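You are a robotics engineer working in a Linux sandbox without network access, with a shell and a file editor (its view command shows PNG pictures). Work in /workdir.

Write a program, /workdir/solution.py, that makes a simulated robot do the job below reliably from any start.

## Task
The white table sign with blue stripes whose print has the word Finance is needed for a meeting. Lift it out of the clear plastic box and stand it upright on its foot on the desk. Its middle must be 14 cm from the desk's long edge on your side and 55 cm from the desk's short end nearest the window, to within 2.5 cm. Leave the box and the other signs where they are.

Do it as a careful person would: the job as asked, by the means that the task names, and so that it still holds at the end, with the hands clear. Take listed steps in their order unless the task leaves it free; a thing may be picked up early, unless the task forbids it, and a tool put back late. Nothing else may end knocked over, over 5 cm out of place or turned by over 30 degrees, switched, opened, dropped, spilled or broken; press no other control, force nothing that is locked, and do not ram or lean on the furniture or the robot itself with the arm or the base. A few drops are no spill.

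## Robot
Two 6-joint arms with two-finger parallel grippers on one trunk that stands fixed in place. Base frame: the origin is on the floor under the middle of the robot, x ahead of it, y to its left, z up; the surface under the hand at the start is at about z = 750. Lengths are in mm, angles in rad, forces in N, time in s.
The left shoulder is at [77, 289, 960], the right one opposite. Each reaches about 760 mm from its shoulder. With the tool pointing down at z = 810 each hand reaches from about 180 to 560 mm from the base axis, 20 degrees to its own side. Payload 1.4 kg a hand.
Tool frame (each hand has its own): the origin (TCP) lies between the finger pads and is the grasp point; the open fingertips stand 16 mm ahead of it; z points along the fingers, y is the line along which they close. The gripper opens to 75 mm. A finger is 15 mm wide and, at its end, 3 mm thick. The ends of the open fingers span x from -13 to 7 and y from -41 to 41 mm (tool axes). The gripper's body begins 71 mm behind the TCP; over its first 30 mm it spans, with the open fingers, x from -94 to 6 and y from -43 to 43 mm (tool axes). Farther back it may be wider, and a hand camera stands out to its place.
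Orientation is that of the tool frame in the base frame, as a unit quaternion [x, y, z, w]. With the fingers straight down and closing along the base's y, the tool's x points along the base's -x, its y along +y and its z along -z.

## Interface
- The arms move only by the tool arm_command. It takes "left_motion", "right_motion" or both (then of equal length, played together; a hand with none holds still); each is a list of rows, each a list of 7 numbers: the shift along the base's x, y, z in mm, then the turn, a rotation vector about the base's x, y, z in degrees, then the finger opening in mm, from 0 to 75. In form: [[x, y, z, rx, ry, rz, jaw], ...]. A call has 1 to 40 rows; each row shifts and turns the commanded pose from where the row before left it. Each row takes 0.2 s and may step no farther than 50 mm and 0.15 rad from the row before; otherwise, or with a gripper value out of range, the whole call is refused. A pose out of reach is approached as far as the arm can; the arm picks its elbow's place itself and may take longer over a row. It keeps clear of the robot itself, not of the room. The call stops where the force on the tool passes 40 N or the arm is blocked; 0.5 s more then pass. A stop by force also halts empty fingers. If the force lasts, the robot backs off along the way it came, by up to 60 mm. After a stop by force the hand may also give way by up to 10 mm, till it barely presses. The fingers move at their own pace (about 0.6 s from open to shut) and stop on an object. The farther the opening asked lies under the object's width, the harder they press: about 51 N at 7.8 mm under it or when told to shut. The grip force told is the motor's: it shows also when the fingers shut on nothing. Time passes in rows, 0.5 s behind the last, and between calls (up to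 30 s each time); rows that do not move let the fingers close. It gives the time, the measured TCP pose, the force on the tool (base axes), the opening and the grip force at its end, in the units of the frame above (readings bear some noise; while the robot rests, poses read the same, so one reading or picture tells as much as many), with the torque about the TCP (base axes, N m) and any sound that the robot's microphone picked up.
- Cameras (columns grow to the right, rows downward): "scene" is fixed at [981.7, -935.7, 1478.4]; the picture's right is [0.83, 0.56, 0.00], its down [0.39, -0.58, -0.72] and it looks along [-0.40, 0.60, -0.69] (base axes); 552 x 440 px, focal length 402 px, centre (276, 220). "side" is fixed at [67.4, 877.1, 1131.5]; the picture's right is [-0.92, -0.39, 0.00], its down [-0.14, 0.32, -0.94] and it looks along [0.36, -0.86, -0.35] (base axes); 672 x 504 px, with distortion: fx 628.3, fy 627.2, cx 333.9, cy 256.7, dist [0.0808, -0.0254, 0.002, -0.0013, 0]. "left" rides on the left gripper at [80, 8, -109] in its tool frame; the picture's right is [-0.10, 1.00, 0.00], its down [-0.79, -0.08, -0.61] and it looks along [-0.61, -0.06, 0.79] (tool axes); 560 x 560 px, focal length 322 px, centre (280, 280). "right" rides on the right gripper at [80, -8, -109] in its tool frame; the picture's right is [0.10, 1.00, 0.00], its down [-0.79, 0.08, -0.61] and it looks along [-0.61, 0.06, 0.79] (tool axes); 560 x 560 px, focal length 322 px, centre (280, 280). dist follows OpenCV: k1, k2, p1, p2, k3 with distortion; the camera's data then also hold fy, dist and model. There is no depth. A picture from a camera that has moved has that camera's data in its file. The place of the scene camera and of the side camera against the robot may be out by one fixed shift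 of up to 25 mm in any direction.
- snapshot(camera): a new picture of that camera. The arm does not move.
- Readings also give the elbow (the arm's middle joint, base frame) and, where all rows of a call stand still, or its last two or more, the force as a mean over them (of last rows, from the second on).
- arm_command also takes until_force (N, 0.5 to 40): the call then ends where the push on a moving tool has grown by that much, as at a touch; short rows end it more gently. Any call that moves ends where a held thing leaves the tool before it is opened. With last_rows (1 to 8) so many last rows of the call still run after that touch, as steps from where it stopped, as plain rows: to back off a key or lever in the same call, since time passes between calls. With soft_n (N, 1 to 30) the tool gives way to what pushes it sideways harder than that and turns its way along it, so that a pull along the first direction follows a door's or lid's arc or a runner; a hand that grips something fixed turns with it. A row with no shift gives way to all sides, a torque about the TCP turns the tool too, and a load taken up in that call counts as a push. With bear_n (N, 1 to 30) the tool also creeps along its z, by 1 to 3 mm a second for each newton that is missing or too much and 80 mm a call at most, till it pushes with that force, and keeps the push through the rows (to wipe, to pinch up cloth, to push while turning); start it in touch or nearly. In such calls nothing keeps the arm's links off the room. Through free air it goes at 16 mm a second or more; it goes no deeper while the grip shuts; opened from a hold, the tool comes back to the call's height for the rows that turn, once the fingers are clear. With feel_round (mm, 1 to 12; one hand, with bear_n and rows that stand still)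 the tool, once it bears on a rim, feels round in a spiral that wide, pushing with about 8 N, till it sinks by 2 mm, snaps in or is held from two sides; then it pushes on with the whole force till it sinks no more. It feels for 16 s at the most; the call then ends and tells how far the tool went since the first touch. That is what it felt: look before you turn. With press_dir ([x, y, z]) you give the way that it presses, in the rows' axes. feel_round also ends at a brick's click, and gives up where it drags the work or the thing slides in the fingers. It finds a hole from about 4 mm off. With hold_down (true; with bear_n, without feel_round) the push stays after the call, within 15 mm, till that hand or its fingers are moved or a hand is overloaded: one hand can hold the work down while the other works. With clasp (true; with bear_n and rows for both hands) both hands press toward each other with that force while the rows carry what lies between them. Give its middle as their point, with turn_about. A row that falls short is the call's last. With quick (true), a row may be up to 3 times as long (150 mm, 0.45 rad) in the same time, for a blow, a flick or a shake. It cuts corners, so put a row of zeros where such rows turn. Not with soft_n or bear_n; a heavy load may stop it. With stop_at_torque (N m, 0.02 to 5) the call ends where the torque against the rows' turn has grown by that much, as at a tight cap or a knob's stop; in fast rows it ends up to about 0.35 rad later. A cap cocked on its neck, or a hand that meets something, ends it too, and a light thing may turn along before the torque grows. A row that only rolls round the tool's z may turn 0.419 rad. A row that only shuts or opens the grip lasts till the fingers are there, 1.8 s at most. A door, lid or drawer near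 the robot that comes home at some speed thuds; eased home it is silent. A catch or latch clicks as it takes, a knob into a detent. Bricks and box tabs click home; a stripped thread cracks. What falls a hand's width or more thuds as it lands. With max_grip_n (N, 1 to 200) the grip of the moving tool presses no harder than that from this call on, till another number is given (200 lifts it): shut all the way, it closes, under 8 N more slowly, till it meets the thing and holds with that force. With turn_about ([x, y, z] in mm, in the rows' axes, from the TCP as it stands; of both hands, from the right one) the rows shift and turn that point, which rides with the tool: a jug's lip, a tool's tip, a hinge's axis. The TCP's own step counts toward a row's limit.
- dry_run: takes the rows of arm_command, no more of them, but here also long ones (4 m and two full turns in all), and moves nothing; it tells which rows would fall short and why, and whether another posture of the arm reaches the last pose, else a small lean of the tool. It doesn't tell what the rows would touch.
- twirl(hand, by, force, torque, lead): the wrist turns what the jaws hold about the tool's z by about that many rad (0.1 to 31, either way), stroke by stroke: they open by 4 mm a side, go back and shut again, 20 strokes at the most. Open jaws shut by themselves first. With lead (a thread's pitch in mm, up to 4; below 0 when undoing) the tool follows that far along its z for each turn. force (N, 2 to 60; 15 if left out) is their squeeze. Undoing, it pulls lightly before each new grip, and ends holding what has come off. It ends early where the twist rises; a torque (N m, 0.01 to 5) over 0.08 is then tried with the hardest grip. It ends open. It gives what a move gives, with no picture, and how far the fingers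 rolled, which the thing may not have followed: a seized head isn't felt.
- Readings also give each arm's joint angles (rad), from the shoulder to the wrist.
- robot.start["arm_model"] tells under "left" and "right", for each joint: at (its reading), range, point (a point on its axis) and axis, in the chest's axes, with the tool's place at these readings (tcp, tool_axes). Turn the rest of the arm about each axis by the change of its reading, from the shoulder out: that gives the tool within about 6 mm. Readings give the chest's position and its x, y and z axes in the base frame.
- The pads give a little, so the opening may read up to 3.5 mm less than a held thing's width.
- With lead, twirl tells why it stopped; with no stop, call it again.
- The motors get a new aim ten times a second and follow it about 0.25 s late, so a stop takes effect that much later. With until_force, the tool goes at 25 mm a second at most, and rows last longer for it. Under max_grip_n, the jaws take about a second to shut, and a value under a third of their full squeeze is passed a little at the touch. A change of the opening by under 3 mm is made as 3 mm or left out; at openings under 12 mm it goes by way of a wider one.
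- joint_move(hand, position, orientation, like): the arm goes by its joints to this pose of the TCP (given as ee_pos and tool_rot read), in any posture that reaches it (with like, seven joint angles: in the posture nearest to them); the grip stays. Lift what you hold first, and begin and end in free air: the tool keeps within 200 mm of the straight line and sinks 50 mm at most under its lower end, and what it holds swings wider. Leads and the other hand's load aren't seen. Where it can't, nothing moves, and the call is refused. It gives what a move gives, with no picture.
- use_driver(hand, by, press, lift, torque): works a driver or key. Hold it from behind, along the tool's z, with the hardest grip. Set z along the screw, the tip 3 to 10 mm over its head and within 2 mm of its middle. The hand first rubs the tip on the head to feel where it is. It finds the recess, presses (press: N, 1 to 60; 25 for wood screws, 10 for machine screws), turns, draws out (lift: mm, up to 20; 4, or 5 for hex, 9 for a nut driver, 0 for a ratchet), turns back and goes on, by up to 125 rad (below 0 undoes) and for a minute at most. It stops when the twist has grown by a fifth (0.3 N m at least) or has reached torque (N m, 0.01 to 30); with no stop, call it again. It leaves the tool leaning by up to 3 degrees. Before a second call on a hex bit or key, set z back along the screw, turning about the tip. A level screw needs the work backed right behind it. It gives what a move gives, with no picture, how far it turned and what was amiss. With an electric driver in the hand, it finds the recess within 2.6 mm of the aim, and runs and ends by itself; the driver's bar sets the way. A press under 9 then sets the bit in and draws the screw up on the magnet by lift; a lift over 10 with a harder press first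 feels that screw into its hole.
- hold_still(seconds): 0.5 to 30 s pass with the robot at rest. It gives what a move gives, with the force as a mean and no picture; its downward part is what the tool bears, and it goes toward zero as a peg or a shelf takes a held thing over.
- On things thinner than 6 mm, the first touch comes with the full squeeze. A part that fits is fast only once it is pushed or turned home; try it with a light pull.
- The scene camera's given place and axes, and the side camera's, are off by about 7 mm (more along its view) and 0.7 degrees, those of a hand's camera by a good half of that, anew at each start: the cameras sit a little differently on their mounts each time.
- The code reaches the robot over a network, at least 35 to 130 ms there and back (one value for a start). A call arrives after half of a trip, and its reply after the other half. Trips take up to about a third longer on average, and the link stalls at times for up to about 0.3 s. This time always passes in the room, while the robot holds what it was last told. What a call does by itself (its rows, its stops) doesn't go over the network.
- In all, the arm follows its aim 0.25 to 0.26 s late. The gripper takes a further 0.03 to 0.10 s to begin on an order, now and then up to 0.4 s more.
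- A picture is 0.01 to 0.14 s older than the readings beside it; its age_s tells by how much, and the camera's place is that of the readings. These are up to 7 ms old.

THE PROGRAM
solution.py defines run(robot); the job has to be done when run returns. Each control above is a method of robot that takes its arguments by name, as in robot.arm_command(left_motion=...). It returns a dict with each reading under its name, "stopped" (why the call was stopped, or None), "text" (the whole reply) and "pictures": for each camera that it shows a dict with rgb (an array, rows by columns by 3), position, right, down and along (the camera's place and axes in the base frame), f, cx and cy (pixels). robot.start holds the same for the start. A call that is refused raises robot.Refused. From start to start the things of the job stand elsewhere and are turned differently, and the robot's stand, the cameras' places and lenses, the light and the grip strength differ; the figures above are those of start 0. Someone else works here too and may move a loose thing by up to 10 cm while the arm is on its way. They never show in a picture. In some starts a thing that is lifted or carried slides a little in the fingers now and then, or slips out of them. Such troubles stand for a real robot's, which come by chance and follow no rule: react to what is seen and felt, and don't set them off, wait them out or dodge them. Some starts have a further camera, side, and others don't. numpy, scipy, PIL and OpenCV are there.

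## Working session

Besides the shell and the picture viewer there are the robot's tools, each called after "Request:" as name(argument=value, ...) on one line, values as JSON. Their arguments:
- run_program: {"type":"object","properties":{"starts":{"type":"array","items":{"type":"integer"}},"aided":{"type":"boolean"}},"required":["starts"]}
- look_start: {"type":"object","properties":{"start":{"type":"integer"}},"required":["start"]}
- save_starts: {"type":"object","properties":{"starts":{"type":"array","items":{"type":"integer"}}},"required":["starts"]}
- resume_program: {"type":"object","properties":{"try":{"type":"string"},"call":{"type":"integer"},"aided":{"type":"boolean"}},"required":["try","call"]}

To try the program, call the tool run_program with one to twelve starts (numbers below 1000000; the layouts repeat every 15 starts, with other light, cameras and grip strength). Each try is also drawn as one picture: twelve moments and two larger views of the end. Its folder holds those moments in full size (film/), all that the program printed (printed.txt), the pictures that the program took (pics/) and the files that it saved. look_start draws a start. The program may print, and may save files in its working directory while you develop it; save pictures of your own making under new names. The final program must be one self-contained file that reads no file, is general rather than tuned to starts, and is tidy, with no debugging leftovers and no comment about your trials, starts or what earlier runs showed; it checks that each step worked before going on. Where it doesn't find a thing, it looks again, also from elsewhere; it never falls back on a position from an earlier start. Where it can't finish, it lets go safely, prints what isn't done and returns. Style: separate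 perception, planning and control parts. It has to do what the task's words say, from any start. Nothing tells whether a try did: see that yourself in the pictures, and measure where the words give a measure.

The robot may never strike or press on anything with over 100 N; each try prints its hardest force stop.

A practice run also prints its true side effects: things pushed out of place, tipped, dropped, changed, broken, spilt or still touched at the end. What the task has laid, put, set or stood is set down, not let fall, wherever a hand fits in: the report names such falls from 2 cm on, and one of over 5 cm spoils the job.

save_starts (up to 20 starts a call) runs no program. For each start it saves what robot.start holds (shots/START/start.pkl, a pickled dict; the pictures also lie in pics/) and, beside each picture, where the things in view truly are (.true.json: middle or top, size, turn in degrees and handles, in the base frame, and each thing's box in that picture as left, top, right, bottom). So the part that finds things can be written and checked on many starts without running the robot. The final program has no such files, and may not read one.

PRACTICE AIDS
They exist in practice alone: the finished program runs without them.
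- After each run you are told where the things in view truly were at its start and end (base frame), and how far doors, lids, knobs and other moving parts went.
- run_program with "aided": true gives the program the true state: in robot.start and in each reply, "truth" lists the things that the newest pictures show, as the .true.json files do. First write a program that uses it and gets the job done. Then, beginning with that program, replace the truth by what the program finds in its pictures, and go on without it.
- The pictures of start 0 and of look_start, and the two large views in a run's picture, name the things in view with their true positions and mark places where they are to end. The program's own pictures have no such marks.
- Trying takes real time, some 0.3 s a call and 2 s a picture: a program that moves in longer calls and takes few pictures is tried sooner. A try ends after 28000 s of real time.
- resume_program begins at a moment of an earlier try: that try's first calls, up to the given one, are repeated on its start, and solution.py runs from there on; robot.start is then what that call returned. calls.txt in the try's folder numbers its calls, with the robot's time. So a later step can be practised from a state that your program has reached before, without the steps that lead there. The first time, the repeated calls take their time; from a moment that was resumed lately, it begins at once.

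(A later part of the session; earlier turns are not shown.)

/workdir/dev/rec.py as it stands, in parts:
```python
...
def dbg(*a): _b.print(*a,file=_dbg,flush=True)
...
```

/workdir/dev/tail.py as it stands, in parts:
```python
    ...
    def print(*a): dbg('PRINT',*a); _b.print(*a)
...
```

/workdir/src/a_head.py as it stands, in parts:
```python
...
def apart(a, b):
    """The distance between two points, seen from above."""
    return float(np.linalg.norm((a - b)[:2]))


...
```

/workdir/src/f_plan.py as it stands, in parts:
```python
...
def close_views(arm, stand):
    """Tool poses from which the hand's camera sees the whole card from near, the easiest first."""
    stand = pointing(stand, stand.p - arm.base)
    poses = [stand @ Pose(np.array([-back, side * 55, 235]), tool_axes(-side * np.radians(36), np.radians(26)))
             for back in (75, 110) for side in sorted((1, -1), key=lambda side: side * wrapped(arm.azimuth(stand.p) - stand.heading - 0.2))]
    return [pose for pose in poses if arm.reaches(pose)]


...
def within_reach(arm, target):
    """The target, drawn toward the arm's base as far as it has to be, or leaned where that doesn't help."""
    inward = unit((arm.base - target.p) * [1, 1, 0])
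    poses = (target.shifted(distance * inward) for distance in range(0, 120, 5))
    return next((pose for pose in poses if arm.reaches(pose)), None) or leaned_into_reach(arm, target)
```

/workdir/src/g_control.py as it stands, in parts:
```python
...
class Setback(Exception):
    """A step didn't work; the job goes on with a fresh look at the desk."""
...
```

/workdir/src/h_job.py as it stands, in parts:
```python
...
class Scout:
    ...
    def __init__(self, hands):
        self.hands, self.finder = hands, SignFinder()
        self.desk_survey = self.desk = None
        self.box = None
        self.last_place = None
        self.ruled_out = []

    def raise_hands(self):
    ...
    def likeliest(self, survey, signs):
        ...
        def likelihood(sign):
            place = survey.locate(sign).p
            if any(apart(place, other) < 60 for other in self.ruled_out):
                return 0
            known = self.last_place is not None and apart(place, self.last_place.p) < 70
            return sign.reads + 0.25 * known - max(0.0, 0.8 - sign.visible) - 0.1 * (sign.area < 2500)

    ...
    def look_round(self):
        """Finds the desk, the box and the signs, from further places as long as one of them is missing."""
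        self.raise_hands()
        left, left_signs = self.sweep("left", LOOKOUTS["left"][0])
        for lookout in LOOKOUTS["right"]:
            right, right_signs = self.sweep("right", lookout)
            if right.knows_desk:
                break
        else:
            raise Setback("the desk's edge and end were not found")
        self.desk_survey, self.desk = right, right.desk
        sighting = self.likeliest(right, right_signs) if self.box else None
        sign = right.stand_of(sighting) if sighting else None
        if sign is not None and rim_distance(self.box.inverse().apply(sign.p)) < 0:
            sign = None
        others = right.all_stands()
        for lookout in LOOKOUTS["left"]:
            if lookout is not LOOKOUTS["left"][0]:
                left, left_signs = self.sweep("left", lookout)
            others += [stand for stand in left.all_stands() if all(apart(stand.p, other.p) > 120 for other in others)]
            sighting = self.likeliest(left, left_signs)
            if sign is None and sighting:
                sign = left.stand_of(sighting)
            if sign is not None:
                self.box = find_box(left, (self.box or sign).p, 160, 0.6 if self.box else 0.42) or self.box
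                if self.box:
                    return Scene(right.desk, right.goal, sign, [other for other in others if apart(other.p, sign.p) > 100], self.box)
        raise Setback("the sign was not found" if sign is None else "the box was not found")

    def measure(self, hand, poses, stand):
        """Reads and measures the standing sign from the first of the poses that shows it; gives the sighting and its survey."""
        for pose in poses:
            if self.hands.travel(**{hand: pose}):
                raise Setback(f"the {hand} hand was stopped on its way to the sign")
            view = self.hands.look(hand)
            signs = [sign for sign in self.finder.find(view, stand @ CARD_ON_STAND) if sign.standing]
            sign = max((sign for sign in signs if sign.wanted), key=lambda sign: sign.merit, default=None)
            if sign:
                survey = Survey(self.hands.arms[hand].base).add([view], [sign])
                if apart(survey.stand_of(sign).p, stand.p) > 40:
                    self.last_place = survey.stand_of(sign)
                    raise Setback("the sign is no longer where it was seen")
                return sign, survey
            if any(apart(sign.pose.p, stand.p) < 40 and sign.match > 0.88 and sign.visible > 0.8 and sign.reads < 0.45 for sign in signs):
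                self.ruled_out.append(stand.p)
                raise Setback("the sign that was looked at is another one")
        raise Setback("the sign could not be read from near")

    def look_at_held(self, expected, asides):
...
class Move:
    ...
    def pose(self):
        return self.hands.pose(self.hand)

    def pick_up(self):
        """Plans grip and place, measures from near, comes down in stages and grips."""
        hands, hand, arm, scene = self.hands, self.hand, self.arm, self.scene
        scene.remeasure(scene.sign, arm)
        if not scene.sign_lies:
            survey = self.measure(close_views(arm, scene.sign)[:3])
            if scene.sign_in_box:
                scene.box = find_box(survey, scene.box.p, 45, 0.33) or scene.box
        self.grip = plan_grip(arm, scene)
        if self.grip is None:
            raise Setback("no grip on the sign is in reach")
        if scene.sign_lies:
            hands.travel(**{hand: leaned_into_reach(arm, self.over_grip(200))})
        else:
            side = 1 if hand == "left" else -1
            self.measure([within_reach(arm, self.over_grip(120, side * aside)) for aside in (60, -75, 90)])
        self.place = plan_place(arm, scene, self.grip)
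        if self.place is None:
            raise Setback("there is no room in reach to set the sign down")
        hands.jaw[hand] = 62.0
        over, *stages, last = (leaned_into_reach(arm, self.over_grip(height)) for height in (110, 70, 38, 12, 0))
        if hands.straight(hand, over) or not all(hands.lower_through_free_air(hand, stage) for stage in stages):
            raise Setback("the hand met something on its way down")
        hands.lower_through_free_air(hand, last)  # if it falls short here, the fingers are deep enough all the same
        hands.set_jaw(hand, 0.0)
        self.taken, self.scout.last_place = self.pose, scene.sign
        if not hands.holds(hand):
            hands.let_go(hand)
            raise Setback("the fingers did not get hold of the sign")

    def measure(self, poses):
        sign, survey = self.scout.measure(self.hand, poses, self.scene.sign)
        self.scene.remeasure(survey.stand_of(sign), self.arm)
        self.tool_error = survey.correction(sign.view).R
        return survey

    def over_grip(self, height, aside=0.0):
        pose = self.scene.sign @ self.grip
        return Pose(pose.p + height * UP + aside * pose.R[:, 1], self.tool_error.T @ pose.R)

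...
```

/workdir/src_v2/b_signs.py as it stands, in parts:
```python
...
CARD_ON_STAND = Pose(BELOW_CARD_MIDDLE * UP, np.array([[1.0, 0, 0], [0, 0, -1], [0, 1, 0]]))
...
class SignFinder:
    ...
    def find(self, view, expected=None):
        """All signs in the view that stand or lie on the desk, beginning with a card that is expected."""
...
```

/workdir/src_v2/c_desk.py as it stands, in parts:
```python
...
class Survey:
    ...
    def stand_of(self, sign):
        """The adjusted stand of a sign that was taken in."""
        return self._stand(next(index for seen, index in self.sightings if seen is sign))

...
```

```bash
cd /workdir; python - <<'E'
def sub(f,a,b,d='src/'):
    s=open(d+f).read(); assert s.count(a)==1,(f,a,s.count(a)); open(d+f,'w').write(s.replace(a,b))
sub('h_job.py',"""                if apart(survey.stand_of(sign).p, stand.p) > 40:
                    self.last_place = survey.stand_of(sign)
                    raise Setback("the sign is no longer where it was seen")
                return sign, survey
            if any(apart(sign.pose.p, stand.p) < 40 and sign.match > 0.88 and sign.visible > 0.8 and sign.reads < 0.45 for sign in signs):
                self.ruled_out.append(stand.p)
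                raise Setback("the sign that was looked at is another one")
        raise Setback("the sign could not be read from near")
""","""                self.last_place = survey.stand_of(sign)
                if apart(self.last_place.p, stand.p) > 40:
                    raise Setback("the sign is no longer where it was seen")
                return sign, survey
        if not self.was_at(stand.p):
            self.passed_over.append(stand.p)
        raise Setback("the word could not be read from near")
""")
sub('h_job.py',"""            signs = [sign for sign in self.finder.find(view, stand @ CARD_ON_STAND) if sign.standing]
            sign = max((sign for sign in signs if sign.wanted), key=lambda sign: sign.merit, default=None)
""","""            signs = self.finder.find(view, stand @ CARD_ON_STAND)
            sign = next((sign for sign in signs if sign.standing and sign.wanted), None)
""")
sub('h_job.py',"""        self.last_place = None
        self.ruled_out = []
""","""        self.last_place = None  # where the wanted sign was last read or set down
        self.passed_over = []   # places of signs on which the word could not be read from near

    def was_at(self, point):
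        return self.last_place is not None and apart(point, self.last_place.p) < 70
""")
sub('h_job.py',"""for other in self.ruled_out):
                return 0
            known = self.last_place is not None and apart(place, self.last_place.p) < 70
            return sign.reads + 0.25 * known -""","""for other in self.passed_over):
                return 0
            return sign.reads + 0.25 * self.was_at(place) -""")
sub('h_job.py',"""        raise Setback("the sign was not found" if""","""        self.passed_over = []
        raise Setback("the sign was not found" if""")
sub('h_job.py',"""            survey = self.measure(close_views(arm, scene.sign)[:3])
""","""            survey = self.measure(close_views(arm, scene.sign))
""")
sub('h_job.py',"""            self.measure([within_reach(arm, self.over_grip(120, side * aside)) for aside in (60, -75, 90)])
""","""            beside = [within_reach(arm, self.over_grip(120, side * aside)) for aside in (60, -75, 90)]
            self.measure(beside + close_views(arm, scene.sign))
""")
sub('h_job.py',"""        self.taken, self.scout.last_place = self.pose, scene.sign
""","""        self.taken, self.scout.last_place = self.pose, scene.sign
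""")
E
cat src/h_job.py | sed -n 1,130p
```

```text
# ============================================================================================
# The job
# ============================================================================================

# Postures to look round in: radius, height, tilt and swing of the tool, and the azimuths of the base (degrees).
LOOKOUTS = {
    "left": [(335, 1070, 26, -52, (17, -10)), (300, 1070, 22, 40, (-40, -18, 5)), (290, 1070, 20, -35, (45, 20, -5, -30))],
    "right": [(220, 1040, 13, 0, (35, 10, -15, -35, -55)), (205, 1060, 15, 0, (45, 22, 0, -22, -42, -62))],
}
OUT_OF_THE_WAY = np.radians(-55)  # the right arm's azimuth while the left hand carries
TRAVEL_Z = 1020.0
GOOD_ENOUGH = TOLERANCE / 2
ROUNDS = 8


class Scout:
    """Takes the hands' cameras to where they see, and keeps what is known from one look to the next."""

    def __init__(self, hands):
        self.hands, self.finder = hands, SignFinder()
        self.desk_survey = self.desk = None
        self.box = None
        self.last_place = None  # where the wanted sign was last read or set down
        self.passed_over = []   # places of signs on which the word could not be read from near

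    def was_at(self, point):
        return self.last_place is not None and apart(point, self.last_place.p) < 70

    def raise_hands(self):
        """Takes the hands up over everything, and shuts the fingers so that they hide little."""
        hands = self.hands
        for hand, arm in hands.arms.items():
            for ahead, slack in ((0, 25), (40, 50)):
                pose = hands.pose(hand)
                if pose.p[2] < TRAVEL_Z - slack:
                    hands.straight(hand, leaned_into_reach(arm, pose.shifted([ahead, 0, TRAVEL_Z - pose.p[2]])), 40)
            if hands.pose(hand).p[2] < TRAVEL_Z - 50:
                raise Setback(f"the {hand} hand could not be raised")
            hands.jaw[hand] = 0.0

    def sweep(self, hand, lookout):
        """Takes pictures while the arm turns at its base; gives their survey and the signs in them."""
        (radius, z, *angles), azimuths = lookout[:4], np.radians(lookout[4])
        arm, views = self.hands.arms[hand], []
        if self.hands.travel(**{hand: arm.station(azimuths[0], radius, z, *np.radians(angles))}):
            raise Setback(f"the {hand} hand was stopped on its way to look round")
        for azimuth in azimuths:
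            if views:
                self.hands.swing(hand, azimuth)
            views.append(self.hands.look(hand))
        expected = self.last_place and self.last_place @ CARD_ON_STAND
        signs = [sign for view in views for sign in self.finder.find(view, expected) if sign.standing or sign.lying]
        borders = [line for view in views for line in desk_borders(view)] if hand == "right" else []
        return Survey(arm.base).add(views, signs, borders), signs

    def likeliest(self, survey, signs):
        """The sighting most likely to be of the wanted sign, or None."""
        def likelihood(sign):
            place = survey.locate(sign).p
            if any(apart(place, other) < 60 for other in self.passed_over):
                return 0
            return sign.reads + 0.25 * self.was_at(place) - max(0.0, 0.8 - sign.visible) - 0.1 * (sign.area < 2500)

        best = max(signs, key=likelihood, default=None)
        return best if best is not None and likelihood(best) > 0.52 else None

    def look_round(self):
        """Finds the desk, the box and the signs, from further places as long as one of them is missing."""
        self.raise_hands()
        left, left_signs = self.sweep("left", LOOKOUTS["left"][0])
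        for lookout in LOOKOUTS["right"]:
            right, right_signs = self.sweep("right", lookout)
            if right.knows_desk:
                break
        else:
            raise Setback("the desk's edge and end were not found")
        self.desk_survey, self.desk = right, right.desk
        sighting = self.likeliest(right, right_signs) if self.box else None
        sign = right.stand_of(sighting) if sighting else None
        if sign is not None and rim_distance(self.box.inverse().apply(sign.p)) < 0:
            sign = None
        others = right.all_stands()
        for lookout in LOOKOUTS["left"]:
            if lookout is not LOOKOUTS["left"][0]:
                left, left_signs = self.sweep("left", lookout)
            others += [stand for stand in left.all_stands() if all(apart(stand.p, other.p) > 120 for other in others)]
            sighting = self.likeliest(left, left_signs)
            if sign is None and sighting:
                sign = left.stand_of(sighting)
            if sign is not None:
                self.box = find_box(left, (self.box or sign).p, 160, 0.6 if self.box else 0.42) or self.box
                if self.box:
                    return Scene(right.desk, right.goal, sign, [other for other in others if apart(other.p, sign.p) > 100], self.box)
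        self.passed_over = []
        raise Setback("the sign was not found" if sign is None else "the box was not found")

    def measure(self, hand, poses, stand):
        """Reads and measures the standing sign from the first of the poses that shows it; gives the sighting and its survey."""
        for pose in poses:
            if self.hands.travel(**{hand: pose}):
                raise Setback(f"the {hand} hand was stopped on its way to the sign")
            view = self.hands.look(hand)
            signs = self.finder.find(view, stand @ CARD_ON_STAND)
            sign = next((sign for sign in signs if sign.standing and sign.wanted), None)
            if sign:
                survey = Survey(self.hands.arms[hand].base).add([view], [sign])
                self.last_place = survey.stand_of(sign)
                if apart(self.last_place.p, stand.p) > 40:
                    raise Setback("the sign is no longer where it was seen")
                return sign, survey
        if not self.was_at(stand.p):
            self.passed_over.append(stand.p)
        raise Setback("the word could not be read from near")

    def look_at_held(self, expected, asides):
        """The true stand of the sign that the left hand holds, or None; the right hand looks past it by these angles."""
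        guesses = [expected @ Pose(np.array([0, aside, -20 - 80 * abs(pitch)]), turn([0, pitch, 0])) @ CARD_ON_STAND
                   for aside in (-25, 0, 25) for pitch in (-0.1, 0.05, 0.2, 0.35, 0.5, 0.65, 0.8)]
        survey, arm = self.desk_survey, self.hands.arms["right"]
        for aside in np.radians(asides):
            self.hands.swing("right", arm.azimuth(expected.p) - aside)
            view = self.hands.look("right")
            survey.add([view], [], list(desk_borders(view)))
            sign = self.finder.follow(view, [survey.correction(view).inverse() @ guess for guess in guesses])
            if sign and sign.reads > 0.5 and sign.lean < 1.1:
                seen = self.desk @ survey.desk.inverse() @ survey.locate(sign) @ CARD_ON_STAND.inverse()
                if np.linalg.norm(seen.p - expected.p) < 170:
                    return pointing(seen, expected.R[:, 0])
```

```bash
cd /workdir; python - <<'E'
import glob,re,collections,numpy as np
num=lambda s:np.array(list(map(float,re.findall(r'-?\d+\.?\d*',s))))
W=collections.defaultdict(list);T=collections.defaultdict(list)
for run in sorted(glob.glob('runs/01[3-9]*')+glob.glob('runs/02*')):
    try: L=open(run+'/dbg.txt').read().split('\n')
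    except: continue
    S=None;h=None;first=True;best={}
    for l in L:
        m=re.search(r'\| S \[(.*?)\]',l)
        if m: S=num(m[1])
        m=re.search(r'(sweep|measure)/travel (l|r) ',l)
        if m: h=m[1][0]+m[2]
        if '>> look_round' in l:
            if first and best: T['first'].append((round(best.get(1,0),2),round(best.get(0,0),2),run[5:]))
            first=False
        if '>> find [' in l and S is not None:
            for p,le,mm,r,v,a in re.findall(r'\[\[(.*?)\] l(\S+) m(\S+) r(\S+) v(\S+) a(\d+)\]',l):
                if not(float(le)<14 and float(mm)>.76): continue
                lk=float(r)-max(0,.8-float(v))-.1*(int(a)<2500); ok=np.linalg.norm((num(p)-S)[:2])<130
                if not ok: W[h].append((round(lk,2),run[5:],num(p)[:2].round().tolist()))
                if first and h=='sl': best[int(ok)]=max(best.get(int(ok),0),lk)
for h in W: print(h,len(W[h]),sorted(W[h])[::-1][:7])
print(sorted(T['first'],key=lambda t:t[0]-t[1])[:10]); print(sorted(T['first'])[:6])
E
```

```text
sl 543 [(0.53, '025_start89', [709.0, 612.0]), (0.53, '024_start89', [520.0, -472.0]), (0.51, '025_start89', [709.0, 612.0]), (0.51, '025_start89', [707.0, 610.0]), (0.5, '025_start89', [706.0, 610.0]), (0.5, '025_start89', [666.0, 934.0]), (0.5, '015_start47', [312.0, -424.0])]
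sr 1054 [(0.51, '024_start90', [636.0, 665.0]), (0.5, '015_start55', [636.0, 587.0]), (0.49, '024_start90', [636.0, 665.0]), (0.49, '024_start90', [636.0, 664.0]), (0.48, '024_start90', [449.0, -591.0]), (0.48, '024_start90', [448.0, -590.0]), (0.48, '013_start30', [450.0, -596.0])]
ml 37 [(0.27, '023_start85', [700.0, -428.0]), (0.23, '020_start70', [698.0, -394.0]), (0.22, '023_start87', [749.0, -325.0]), (0.22, '016_start62', [700.0, 691.0]), (0.2, '023_start86', [753.0, -447.0]), (0.2, '023_start85', [698.0, -401.0]), (0.2, '016_start61', [578.0, 659.0])]
mr 46 [(0.4, '024_start89', [499.0, -441.0]), (0.38, '024_start88', [455.0, -441.0]), (0.34, '023_start81', [520.0, 937.0]), (0.34, '021_start71', [392.0, -559.0]), (0.34, '019_start64', [490.0, -398.0]), (0.33, '021_start66', [712.0, -212.0]), (0.33, '014_start202', [402.0, -426.0])]
[(0.58, 0.4, '015_start48'), (0.7, 0.41, '022_start79'), (0.75, 0.46, '025_start89'), (0.68, 0.38, '021_start69'), (0.75, 0.44, '024_start89'), (0.72, 0.4, '023_start85'), (0.7, 0.36, '014_start33'), (0.69, 0.35, '014_start909'), (0.7, 0.36, '019_start63'), (0.76, 0.4, '014_start1010')]
[(0.58, 0.4, '015_start48'), (0.64, 0.24, '013_start24'), (0.67, 0.27, '020_start69'), (0.68, 0.29, '014_start303'), (0.68, 0.38, '021_start69'), (0.69, 0.35, '014_start909')]
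```

```bash
cd /workdir && ls && ls src && wc -l src/*.py && cat dev/mk.sh
```

```text
dev
pics
runs
shots
solution.py
src
src_v1
src_v2
start0
a_head.py
b_signs.py
c_desk.py
d_box.py
e_arm.py
f_plan.py
g_control.py
h_job.py
   99 src/a_head.py
  379 src/b_signs.py
  194 src/c_desk.py
   31 src/d_box.py
   66 src/e_arm.py
  165 src/f_plan.py
  127 src/g_control.py
  295 src/h_job.py
 1356 total
#!/bin/sh
# mk.sh [modes] [seed]
cd /workdir; cat src/[a-z]_*.py dev/rec.py dev/sab.py dev/tail.py > solution.py; echo "MODES='$1'.split(); SEED=${2:-0}" >> solution.py; python -c "import solution" ; rm -f dbg.txt
```

```bash
cd /workdir && cat src/a_head.py src/b_signs.py
```

```text
"""Lift the Finance table sign out of the clear box and stand it at its place on the desk.

Lengths are in mm and in the robot's base frame unless said otherwise.
The file has four parts: perception, planning, control, and the job itself.
"""
from contextlib import suppress
from dataclasses import dataclass
from itertools import product

import cv2
import numpy as np
from scipy.ndimage import map_coordinates
from scipy.optimize import least_squares
from scipy.spatial.transform import Rotation

# The task.
FROM_EDGE, FROM_END, TOLERANCE = 140.0, 550.0, 25.0
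DESK_Z = 750.0

# The sign: a printed card in an upright plate on a flat foot.
SIGN_LENGTH, FOOT_WIDTH, FOOT_THICKNESS = 200.0, 50.0, 4.0
CARD_W, CARD_H = 197.0, 95.0
ABOVE_CARD_MIDDLE, BELOW_CARD_MIDDLE = 49.5, 58.0
SIGN_HEIGHT = ABOVE_CARD_MIDDLE + BELOW_CARD_MIDDLE

# The box, by the middle line of its rim.
BOX_WIDTH, BOX_LENGTH, BOX_HEIGHT, BOX_CORNER, RIM_WIDTH = 284.0, 380.0, 141.0, 35.0, 14.0

UP = np.array([0.0, 0.0, 1.0])


def unit(v):
    return np.asarray(v, float) / np.linalg.norm(v)


def turn(rotvec):
    return Rotation.from_rotvec(rotvec).as_matrix()


def rotvec(matrix):
    return Rotation.from_matrix(matrix).as_rotvec()


def level(azimuth):
    """The horizontal unit vector at this angle (rad) from the base's x."""
    return np.array([np.cos(azimuth), np.sin(azimuth), 0.0])


def azimuth_of(v):
    return float(np.arctan2(v[1], v[0]))


def angle_between(a, b):
    return float(np.arccos(np.clip(unit(a) @ unit(b), -1, 1)))


def wrapped(angle):
    return (angle + np.pi) % (2 * np.pi) - np.pi


def righting(axis):
    """The least turn that makes this axis point up."""
    return np.cross(axis, UP) / np.sinc(angle_between(axis, UP) / np.pi)


def apart(a, b):
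    """The distance between two points, seen from above."""
    return float(np.linalg.norm((a - b)[:2]))


@dataclass
class Pose:
    p: np.ndarray
    R: np.ndarray

    def __matmul__(self, other):
        return Pose(self.p + self.R @ other.p, self.R @ other.R)

    @property
    def heading(self):
        return azimuth_of(self.R[:, 0])

    def inverse(self):
        return Pose(-self.R.T @ self.p, self.R.T)

    def apply(self, points):
        return np.asarray(points, float) @ self.R.T + self.p

    def shifted(self, shift):
        return Pose(self.p + shift, self.R)

    def turned(self, by, about=None):
        """Turned by a rotation vector about a point (its own origin if none is given)."""
        R = turn(by)
        return Pose(self.p if about is None else about + R @ (self.p - about), R @ self.R)

    def toward(self, other, share):
        return Pose(self.p + share * (other.p - self.p), turn(share * rotvec(other.R @ self.R.T)) @ self.R)


# ============================================================================================
# Perception
# ============================================================================================

class View:
    """A hand's picture with its camera and the hand's pose, and the colour measures that the detectors share."""

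    def __init__(self, picture, hand):
        self.hand = hand
        self.rgb = picture["rgb"].astype(np.float32)
        axes = np.column_stack([picture["right"], picture["down"], picture["along"]])
        self.camera = Pose(np.array(picture["position"], float), Rotation.from_matrix(axes).as_matrix())
        f = picture["f"]
        self.K = np.array([[f, 0, picture["cx"] - 0.5], [0, f, picture["cy"] - 0.5], [0, 0, 1.0]])
        self.grey = self.rgb.mean(axis=2)
        red, green, blue = np.log(cv2.GaussianBlur(self.rgb, (0, 0), 0.8) + 10).transpose(2, 0, 1)
        self.violet = 0.7 * blue + 0.3 * red - green
        self.warm = red - blue

    def project(self, points, camera=None):
        local = (camera or self.camera).inverse().apply(points) @ self.K.T
        return local[..., :2] / np.maximum(local[..., 2:], 1e-6)

    def rays(self, pixels, camera=None):
        pixels = np.asarray(pixels, float)
        local = np.concatenate([pixels, np.ones(pixels.shape[:-1] + (1,))], axis=-1) @ np.linalg.inv(self.K).T
        return local @ (camera or self.camera).R.T

    def on_level(self, pixels, z, camera=None):
        """Where the pixels' rays meet the horizontal plane at z."""
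        origin, rays = (camera or self.camera).p, self.rays(pixels, camera)
        return origin + rays * (z - origin[2]) / np.minimum(rays[..., 2:], -1e-6)

    def shows(self, pixels):
        """Which pixels lie in the picture and beside the hand's own shut fingers."""
        across, down = np.moveaxis((pixels - self.K[:2, 2]) / self.K[0, 0], -1, 0)
        inside = np.all((pixels >= 2) & (pixels <= np.array(self.grey.shape[::-1]) - 3), axis=-1)
        return inside & (down < np.minimum(1.2 * np.abs(across) - 0.22, 0.3))

    @staticmethod
    def sample(image, pixels):
        return map_coordinates(image, np.moveaxis(pixels[..., ::-1], -1, 0), order=1, mode="nearest")


# ---- Signs. A sign's pose is its card's: x along the print, y up the card, z out of its face.

TOP_STRIPE, BOTTOM_STRIPE = 15.5, 8.5
CARD_CORNERS = np.array([[-1, 1, 0], [1, 1, 0], [1, -1, 0], [-1, -1, 0]]) * [CARD_W / 2, CARD_H / 2, 0]
SIGN_CORNERS = np.array([[x, y, z] for x in (-SIGN_LENGTH / 2, SIGN_LENGTH / 2) for y, z in (
    (ABOVE_CARD_MIDDLE, 0), (-BELOW_CARD_MIDDLE, -FOOT_WIDTH / 2), (-BELOW_CARD_MIDDLE, FOOT_WIDTH / 2))])

WANTED_PRINT, WANTED_WORD = "Finance (Accounts) Group", "Finance"
LETTER_WIDTHS = {" ": 278, "i": 278, "(": 333, ")": 333, "t": 333, "r": 389, "a": 556, "c": 556,
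                 "e": 556, "s": 556, "A": 722, "G": 778}  # thousandths of the type size; others 611
TYPE_SIZE, BASELINE = 13.75, 56.2


def draw_card(margin, scale=8):
    """The wanted card's stripes and ink as two coverage maps of 1 mm a pixel, and the word's box."""
    size = (int(CARD_H + 2 * margin) * scale, int(CARD_W + 2 * margin) * scale)
    stripes, ink = np.zeros(size, np.uint8), np.zeros(size, np.uint8)

    def at(x, y):
        return int((x + margin) * scale), int((y + margin) * scale)

    for top, bottom in ((0, TOP_STRIPE), (CARD_H - BOTTOM_STRIPE, CARD_H)):
        (x0, y0), (x1, y1) = at(0, top), at(CARD_W, bottom)
        stripes[y0:y1, x0:x1] = 255
    cv2.circle(ink, at(17.9, 29.9), int(8.3 * scale), 200, int(1.5 * scale))
    cv2.line(ink, at(18, 25.7), at(18, 33.7), 200, int(1.6 * scale))
    widths = np.array([LETTER_WIDTHS.get(letter, 611) for letter in WANTED_PRINT]) * TYPE_SIZE / 1000
    lefts = (CARD_W - widths.sum()) / 2 + np.concatenate([[0], np.cumsum(widths)])
    font_scale, stroke = 0.385 * scale, int(1.9 * scale)
    for letter, left, width in zip(WANTED_PRINT, lefts, widths):
        glyph = np.zeros((24 * scale, 24 * scale), np.uint8)
        cv2.putText(glyph, letter, (4 * scale, int(15.2 * scale)), cv2.FONT_HERSHEY_SIMPLEX, font_scale, 255, stroke)
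        columns = np.flatnonzero(glyph.any(axis=0))
        if len(columns):
            (x0, y0), (x1, _) = at(left + 0.7, BASELINE - 16), at(left + width - 0.6, 0)
            glyph = cv2.resize(glyph[:, columns[0]:columns[-1] + 1], (x1 - x0, 24 * scale))
            ink[y0:y0 + 24 * scale, x0:x1] |= glyph
    maps = [cv2.resize(m, None, fx=1 / scale, fy=1 / scale, interpolation=cv2.INTER_AREA).astype(np.float32) / 255
            for m in (stripes, ink)]
    rows = slice(int(margin + BASELINE - 12), int(margin + BASELINE + 4))
    word = rows, slice(int(margin + lefts[0] - 2), int(margin + lefts[len(WANTED_WORD)] + 3))
    line = rows, slice(int(margin + lefts[0] - 2), int(margin + lefts[-1] + 2))
    return maps[0], maps[1], word, line


def stand_at(point, heading):
    """A level frame. A sign's stand is its frame under the middle of the foot: x along the sign, z up its plate."""
    return Pose(np.array(point, float), turn(heading * UP))


def tipped(angle):
    """The stand of a sign that is tipped over an edge of its foot, toward y for an angle above 0."""
    return stand_at([0, 0, 0], 0).turned([-angle, 0, 0], about=np.array([0, np.sign(angle) * FOOT_WIDTH / 2, 0]))


CARD_ON_STAND = Pose(BELOW_CARD_MIDDLE * UP, np.array([[1.0, 0, 0], [0, 0, -1], [0, 1, 0]]))
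LYING_ANGLE = np.pi / 2 + np.arctan2(FOOT_WIDTH / 2, SIGN_HEIGHT)
STANDING, LYING = tipped(0), tipped(LYING_ANGLE)


def facing(camera, card):
    """Both faces bear the same print: this gives the one that the camera sees."""
    return card if card.R[:, 2] @ (camera.p - card.p) > 0 else Pose(card.p, card.R * [-1, 1, -1])


@dataclass
class Sign:
    pose: Pose
    view: View
    match: float     # how well the stripes and the white field fit, 0 to 1
    reads: float     # how well the print agrees with the wanted one, -1 to 1
    visible: float   # the share of the card that nothing hides

    @property
    def wanted(self):
        return self.reads > 0.56 and self.match > 0.65 and self.visible > 0.65 and self.area > 2500

    @property
    def standing(self):
        return self.lean < 0.25 and (self.match > 0.76 or self.wanted)

    @property
    def lying(self):
        return angle_between(self.pose.R[2], (LYING @ CARD_ON_STAND).R[2]) < 0.25 and self.match > 0.65 and self.reads > 0.45

    @property
    def at_desk_level(self):
        height = 12 + (BELOW_CARD_MIDDLE - 12) * max(0.0, self.pose.R[2, 1])
        return abs(self.pose.p[2] - DESK_Z - height) < 15 + 0.12 * np.linalg.norm(self.pose.p - self.view.camera.p)

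    @property
    def merit(self):
        return self.match + 0.3 * self.reads + 0.2 * self.visible

    @property
    def lean(self):
        return angle_between(self.pose.R[:, 1], UP)

    @property
    def pixels(self):
        return self.view.project(self.pose.apply(CARD_CORNERS))

    @property
    def area(self):
        return cv2.contourArea(self.pixels.astype(np.float32))


class SignFinder:
    """Finds table signs by their stripes and fits the drawn card to the picture for a full pose."""

    MARGIN = 8
    LEVELS = ((3, 6, 6, 0.45), (2, 3, 6, 0.55), (1, 1.5, 4, 0.55), (1, 0.8, 4, 0.5))  # step, blur, rounds, match

    def __init__(self):
        self.stripes, self.ink, self.word, self.line = draw_card(self.MARGIN)
        self.card = np.zeros_like(self.stripes)
        self.card[self.MARGIN:-self.MARGIN, self.MARGIN:-self.MARGIN] = 1
        self.white = 1 - np.maximum(self.stripes, self.ink)

    def find(self, view, expected=None):
        """All signs in the view that stand or lie on the desk, beginning with a card that is expected."""
        signs = [] if expected is None else [self.follow(view, [expected])]
        signs = [sign for sign in signs if sign is not None]
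        for pose in self._drafts(view, self._guesses(view))[:24]:
            if not any(self._covers(sign, pose) and sign.match > 0.85 and (sign.standing or sign.wanted) for sign in signs):
                signs += [sign for sign in [self._fit(view, pose)] if sign is not None and sign.at_desk_level]
        signs.sort(key=lambda sign: -sign.merit)
        return [sign for k, sign in enumerate(signs) if not any(self._covers(s, sign.pose) for s in signs[:k])]

    def follow(self, view, guesses):
        """The best fit near the guessed poses of one card, or None."""
        fits = [self._fit(view, pose) for pose in self._drafts(view, guesses)[:4]]
        return max((sign for sign in fits if sign is not None), key=lambda sign: sign.merit, default=None)

    def _drafts(self, view, guesses):
        drafts = [self._slide(view, facing(view.camera, guess)) for guess in guesses]
        return [pose for _, pose in sorted(filter(None, drafts), key=lambda draft: -draft[0])]

    @staticmethod
    def _covers(sign, pose):
        middle = sign.view.project(pose.p)
        return cv2.pointPolygonTest(sign.pixels.astype(np.float32), tuple(map(float, middle)), False) >= 0

    @staticmethod
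    def _stripe_ends(view):
        found = []
        for threshold in (0.4, 0.28, 0.19, 0.13, 0.08):
            count, labels, stats, _ = cv2.connectedComponentsWithStats((view.violet > threshold).astype(np.uint8))
            for k in np.flatnonzero(stats[1:, cv2.CC_STAT_AREA] > 30) + 1:
                x, y, w, h, area = stats[k]
                points = np.argwhere(labels[y:y + h, x:x + w] == k)[:, ::-1] + [x, y]
                middle = points.mean(axis=0)
                spread, axes = np.linalg.eigh(np.cov(points.T))
                along = (points - middle) @ axes[:, 1]
                if np.ptp(along) < 25 or spread[1] < 12 * spread[0] or area < 0.4 * np.ptp(along) * np.sqrt(12 * spread[0]):
                    continue
                ends = middle + np.outer(np.percentile(along, [1, 99]), axes[:, 1])
                if not any(min(np.abs(ends - e).max(), np.abs(ends[::-1] - e).max()) < 5 for e in found):
                    found.append(ends)
        return sorted(found, key=lambda e: -np.linalg.norm(e[1] - e[0]))[:16]

    def _guesses(self, view):
        """Poses of standing and of lying signs that would put a stripe where one is seen."""
        for ends in self._stripe_ends(view):
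            if view.rays(ends)[:, 2].max() > -0.05:
                continue
            slope = view.on_level(ends, view.camera.p[2] - 1) - view.camera.p
            full_length_z = view.camera.p[2] - CARD_W / np.linalg.norm(slope[1] - slope[0])
            along = unit(slope[1] - slope[0])
            for roll, stripe_z in ((0, 100), (LYING_ANGLE, 5), (-LYING_ANGLE, 5)):
                up = turn(along * roll) @ UP
                axes = np.column_stack([along, up, np.cross(along, up)])
                heights = [DESK_Z + stripe_z]
                if DESK_Z - 80 < full_length_z < view.camera.p[2] - 60:
                    heights.append(full_length_z)
                for z in heights:
                    middle = view.on_level(ends, z).mean(axis=0)
                    if np.linalg.norm(middle - view.camera.p) < 1500:
                        yield Pose(middle - up * (CARD_H - TOP_STRIPE) / 2, axes)

    @staticmethod
    def _homography(view, pose):
        local = view.camera.inverse() @ pose
        return view.K @ np.column_stack([local.R[:, 0], local.R[:, 1], local.p])

    def _rectify(self, view, pose, step, extra=0):
        """Violet, grey and in-picture maps of the card's plane, and the map from their pixels to mm."""
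        rows, columns = (int(round((n + 2 * extra) / step)) for n in self.card.shape)
        grid = np.array([[step, 0, -step * (columns - 1) / 2], [0, -step, step * (rows - 1) / 2], [0, 0, 1]])
        warp = self._homography(view, pose) @ grid
        flags = cv2.INTER_LINEAR | cv2.WARP_INVERSE_MAP
        maps = [cv2.warpPerspective(m, warp, (columns, rows), flags=flags, borderMode=cv2.BORDER_CONSTANT, borderValue=v)
                for m, v in ((view.violet, 0), (view.grey, -1e4))]
        inside = (maps[1] >= 0).astype(np.float32)
        return maps[0], maps[1] * inside, inside, grid

    @staticmethod
    def _in_sight(view, pose):
        depth = view.camera.inverse().apply(pose.apply(CARD_CORNERS))[:, 2]
        return depth.min() > 40 and pose.R[:, 2] @ unit(view.camera.p - pose.p) > 0.1

    def _slide(self, view, pose, step=4, reach=92):
        """Shifts a guess in its own plane to where the stripes fit best."""
        if not self._in_sight(view, pose):
            return None
        violet, grey, _, _ = self._rectify(view, pose, step, reach)
        size = tuple(int(round(n / step)) for n in self.card.shape[::-1])
        stripes, white = (cv2.GaussianBlur(cv2.resize(m, size, interpolation=cv2.INTER_AREA), (0, 0), 1)
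                          for m in (self.stripes, self.white))
        score = 0.7 * cv2.matchTemplate(cv2.GaussianBlur(np.clip(violet, 0.05, 0.5), (0, 0), 1), stripes, cv2.TM_CCOEFF_NORMED)
        grey = np.maximum(grey, 0.6 * np.percentile(grey, 90))
        score += 0.3 * cv2.matchTemplate(grey, white[2:-2, 2:-2], cv2.TM_CCOEFF_NORMED)[2:-2, 2:-2]
        _, best, _, (column, row) = cv2.minMaxLoc(score)
        shift = np.array([column - (score.shape[1] - 1) / 2, (score.shape[0] - 1) / 2 - row, 0]) * step
        return (best, pose.shifted(pose.R @ shift)) if best > 0.25 else None

    @staticmethod
    def _contrast(image, weight, blur, window):
        """The image, blurred, less its local mean and over its local spread: free of light and haze."""
        def mean(values, sigma):
            return cv2.GaussianBlur(values * weight, (0, 0), sigma) / (cv2.GaussianBlur(weight, (0, 0), sigma) + 1e-3)

        def wide_mean(values):
            box = (int(window * 3) | 1,) * 2
            return cv2.blur(cv2.blur(values * weight, box), box) / (cv2.blur(cv2.blur(weight, box), box) + 1e-3)

        image = mean(image, blur)
        image -= wide_mean(image)
        power = wide_mean(image * image)
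        return image / np.sqrt(power + 0.1 * power.mean() + 1e-9)

    def _compare(self, view, pose, step, blur):
        """The picture and the model as (seen, drawn, weight) for the stripes and for the brightness."""
        violet, grey, inside, grid = self._rectify(view, pose, step)
        stripes, white, card = (cv2.resize(m, grey.shape[::-1], interpolation=cv2.INTER_AREA)
                                for m in (self.stripes, self.white, self.card))
        paper = np.percentile(grey[white * card > 0.9], 75)
        dark = ((grey < 0.45 * paper) & (violet < 0.22) & (card > 0)).astype(np.uint8)
        kernel = np.ones((int(6 / step) | 1,) * 2, np.uint8)
        free = inside * (1 - cv2.dilate(cv2.morphologyEx(dark, cv2.MORPH_OPEN, kernel), kernel))
        corners = view.project(pose.apply(CARD_CORNERS))
        width = np.linalg.norm(corners[1] + corners[2] - corners[0] - corners[3]) / 2
        height = cv2.contourArea(corners.astype(np.float32)) / width
        soft = np.minimum(0.8 * np.array([CARD_W / width, CARD_H / max(height, 1)]), 6) / step
        stripes, white = (cv2.GaussianBlur(m, (0, 0), sigmaX=soft[0], sigmaY=soft[1]) for m in (stripes, white))
        core = (cv2.GaussianBlur(card, (0, 0), sigmaX=soft[0], sigmaY=soft[1]) > 0.95) * free
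        layers = [(self._contrast(seen, weight, blur / step, 14 / step),
                   self._contrast(drawn, weight, blur / step, 14 / step), weight)
                  for seen, drawn, weight in ((np.maximum(violet, 0), stripes, free), (grey, white, core))]
        return layers, grid, float((free * card).sum() / card.sum())

    def _fit(self, view, start):
        """Fits from coarse to fine. With an end of the card hidden, only the print tells its length."""
        sign, layers = self._descend(view, start, start, self.LEVELS)
        if sign is not None and sign.reads < 0.7:
            pose = self._by_print(view, sign.pose, *layers[1])
            other, _ = self._descend(view, pose, start, self.LEVELS[2:]) if pose else (None, None)
            if other is not None and other.reads > 0.55 and other.merit > sign.merit:
                return other
        return sign

    def _descend(self, view, pose, start, levels):
        """Gauss-Newton on the card's pose; a weak pull keeps it near the attitude it started with."""
        for step, blur, rounds, needed in levels:
            for _ in range(rounds):
                if not self._in_sight(view, pose):
                    return None, None
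                layers, grid, visible = self._compare(view, pose, step, blur)
                if visible < 0.35:
                    return None, None
                change = self._correction(view, pose, start, layers, grid, step, blur)
                pose = pose.turned(change[3:]).shifted(change[:3])
                if np.abs(change * [1, 1, 1, 100, 100, 100]).max() < 0.1 * blur:
                    break
            match = min(self._agreement(*layer) for layer in layers)
            if match < needed:
                return None, None
        seen, drawn, weight = layers[1]
        reads = [self._agreement(self._letters(seen[box], weight[box]), self._letters(drawn[box], weight[box]), weight[box])
                 for box in (self.word, self.line) if weight[box].mean() > 0.3]
        return Sign(pose, view, match, float(np.mean(reads)) if reads else 0.0, visible), layers

    def _by_print(self, view, pose, seen, drawn, weight, reach=45):
        """The pose that the best shift and stretch of the line of print give, if that fits at all."""
        rows = self.line[0]
        seen = np.pad(self._letters(seen[rows], weight[rows]) * weight[rows], ((0, 0), (reach, reach)))
        drawn = self._letters(cv2.GaussianBlur(self.white, (0, 0), 1.2)[rows], np.ones_like(weight[rows]))
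        drawn[:, :self.line[1].start] = drawn[:, self.line[1].stop:] = 0
        fits = []
        for stretch in np.exp(np.arange(-0.2, 0.21, 0.01)):
            warp = np.array([[stretch, 0, (1 - stretch) * (drawn.shape[1] - 1) / 2], [0, 1, 0]])
            scores = cv2.matchTemplate(seen, cv2.warpAffine(drawn, warp, drawn.shape[::-1]), cv2.TM_CCORR_NORMED)[0]
            fits.append((scores.max(), stretch, scores.argmax() - reach))
        score, stretch, shift = max(fits)
        if score < 0.3:
            return None
        pixels = view.project(pose.apply(CARD_CORNERS * [stretch, 1, 1] + [shift, 0, 0]))

        def moved(change):
            return pose.turned(change[3:]).shifted(change[:3])

        return moved(least_squares(lambda change: (view.project(moved(change).apply(CARD_CORNERS)) - pixels).ravel(),
                                   np.zeros(6), method="lm").x)

    def _correction(self, view, pose, start, layers, grid, step, blur):
        base = self._homography(view, pose) @ grid
        rows, columns = np.indices(layers[0][0].shape, dtype=np.float32)
        points = np.stack([columns, rows, np.ones_like(rows)]).reshape(3, -1)
        flows = []
        for change in np.diag([1, 1, 1, 0.01, 0.01, 0.01]):
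            moved = self._homography(view, pose.turned(change[3:]).shifted(change[:3])) @ grid
            d = (np.linalg.solve(base, moved - base) / change.sum()).astype(np.float32) @ points
            flows.append(d[:2] - points[:2] * d[2])
        flows = np.array(flows)
        normal = np.diag([0, 0, 0, 1, 1, 1]) / 0.15 ** 2
        gradient = normal @ np.concatenate([np.zeros(3), rotvec(pose.R @ start.R.T)])
        for seen, drawn, weight in layers:
            down, across = np.gradient((seen + drawn) / 2)
            jacobian = flows[:, 0] * across.ravel() + flows[:, 1] * down.ravel()
            error = (seen - drawn).ravel()
            trust = weight.ravel() / (1 + error ** 2) * (step / blur) ** 2 * 0.3
            normal = normal + (jacobian * trust) @ jacobian.T
            gradient = gradient + (jacobian * trust) @ error
        return -np.linalg.solve(normal + 1e-4 * np.eye(6), gradient)

    @staticmethod
    def _agreement(seen, drawn, weight):
        a, b = (m - (m * weight).sum() / (weight.sum() + 1e-6) for m in (seen, drawn))
        return float((a * b * weight).sum() / np.sqrt((a * a * weight).sum() * (b * b * weight).sum() + 1e-9))

    @staticmethod
    def _letters(line, weight):
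        """A line of print without what all lines of print share."""
        return line - cv2.blur(line * weight, (31, 1)) / (cv2.blur(weight, (31, 1)) + 1e-3)
```

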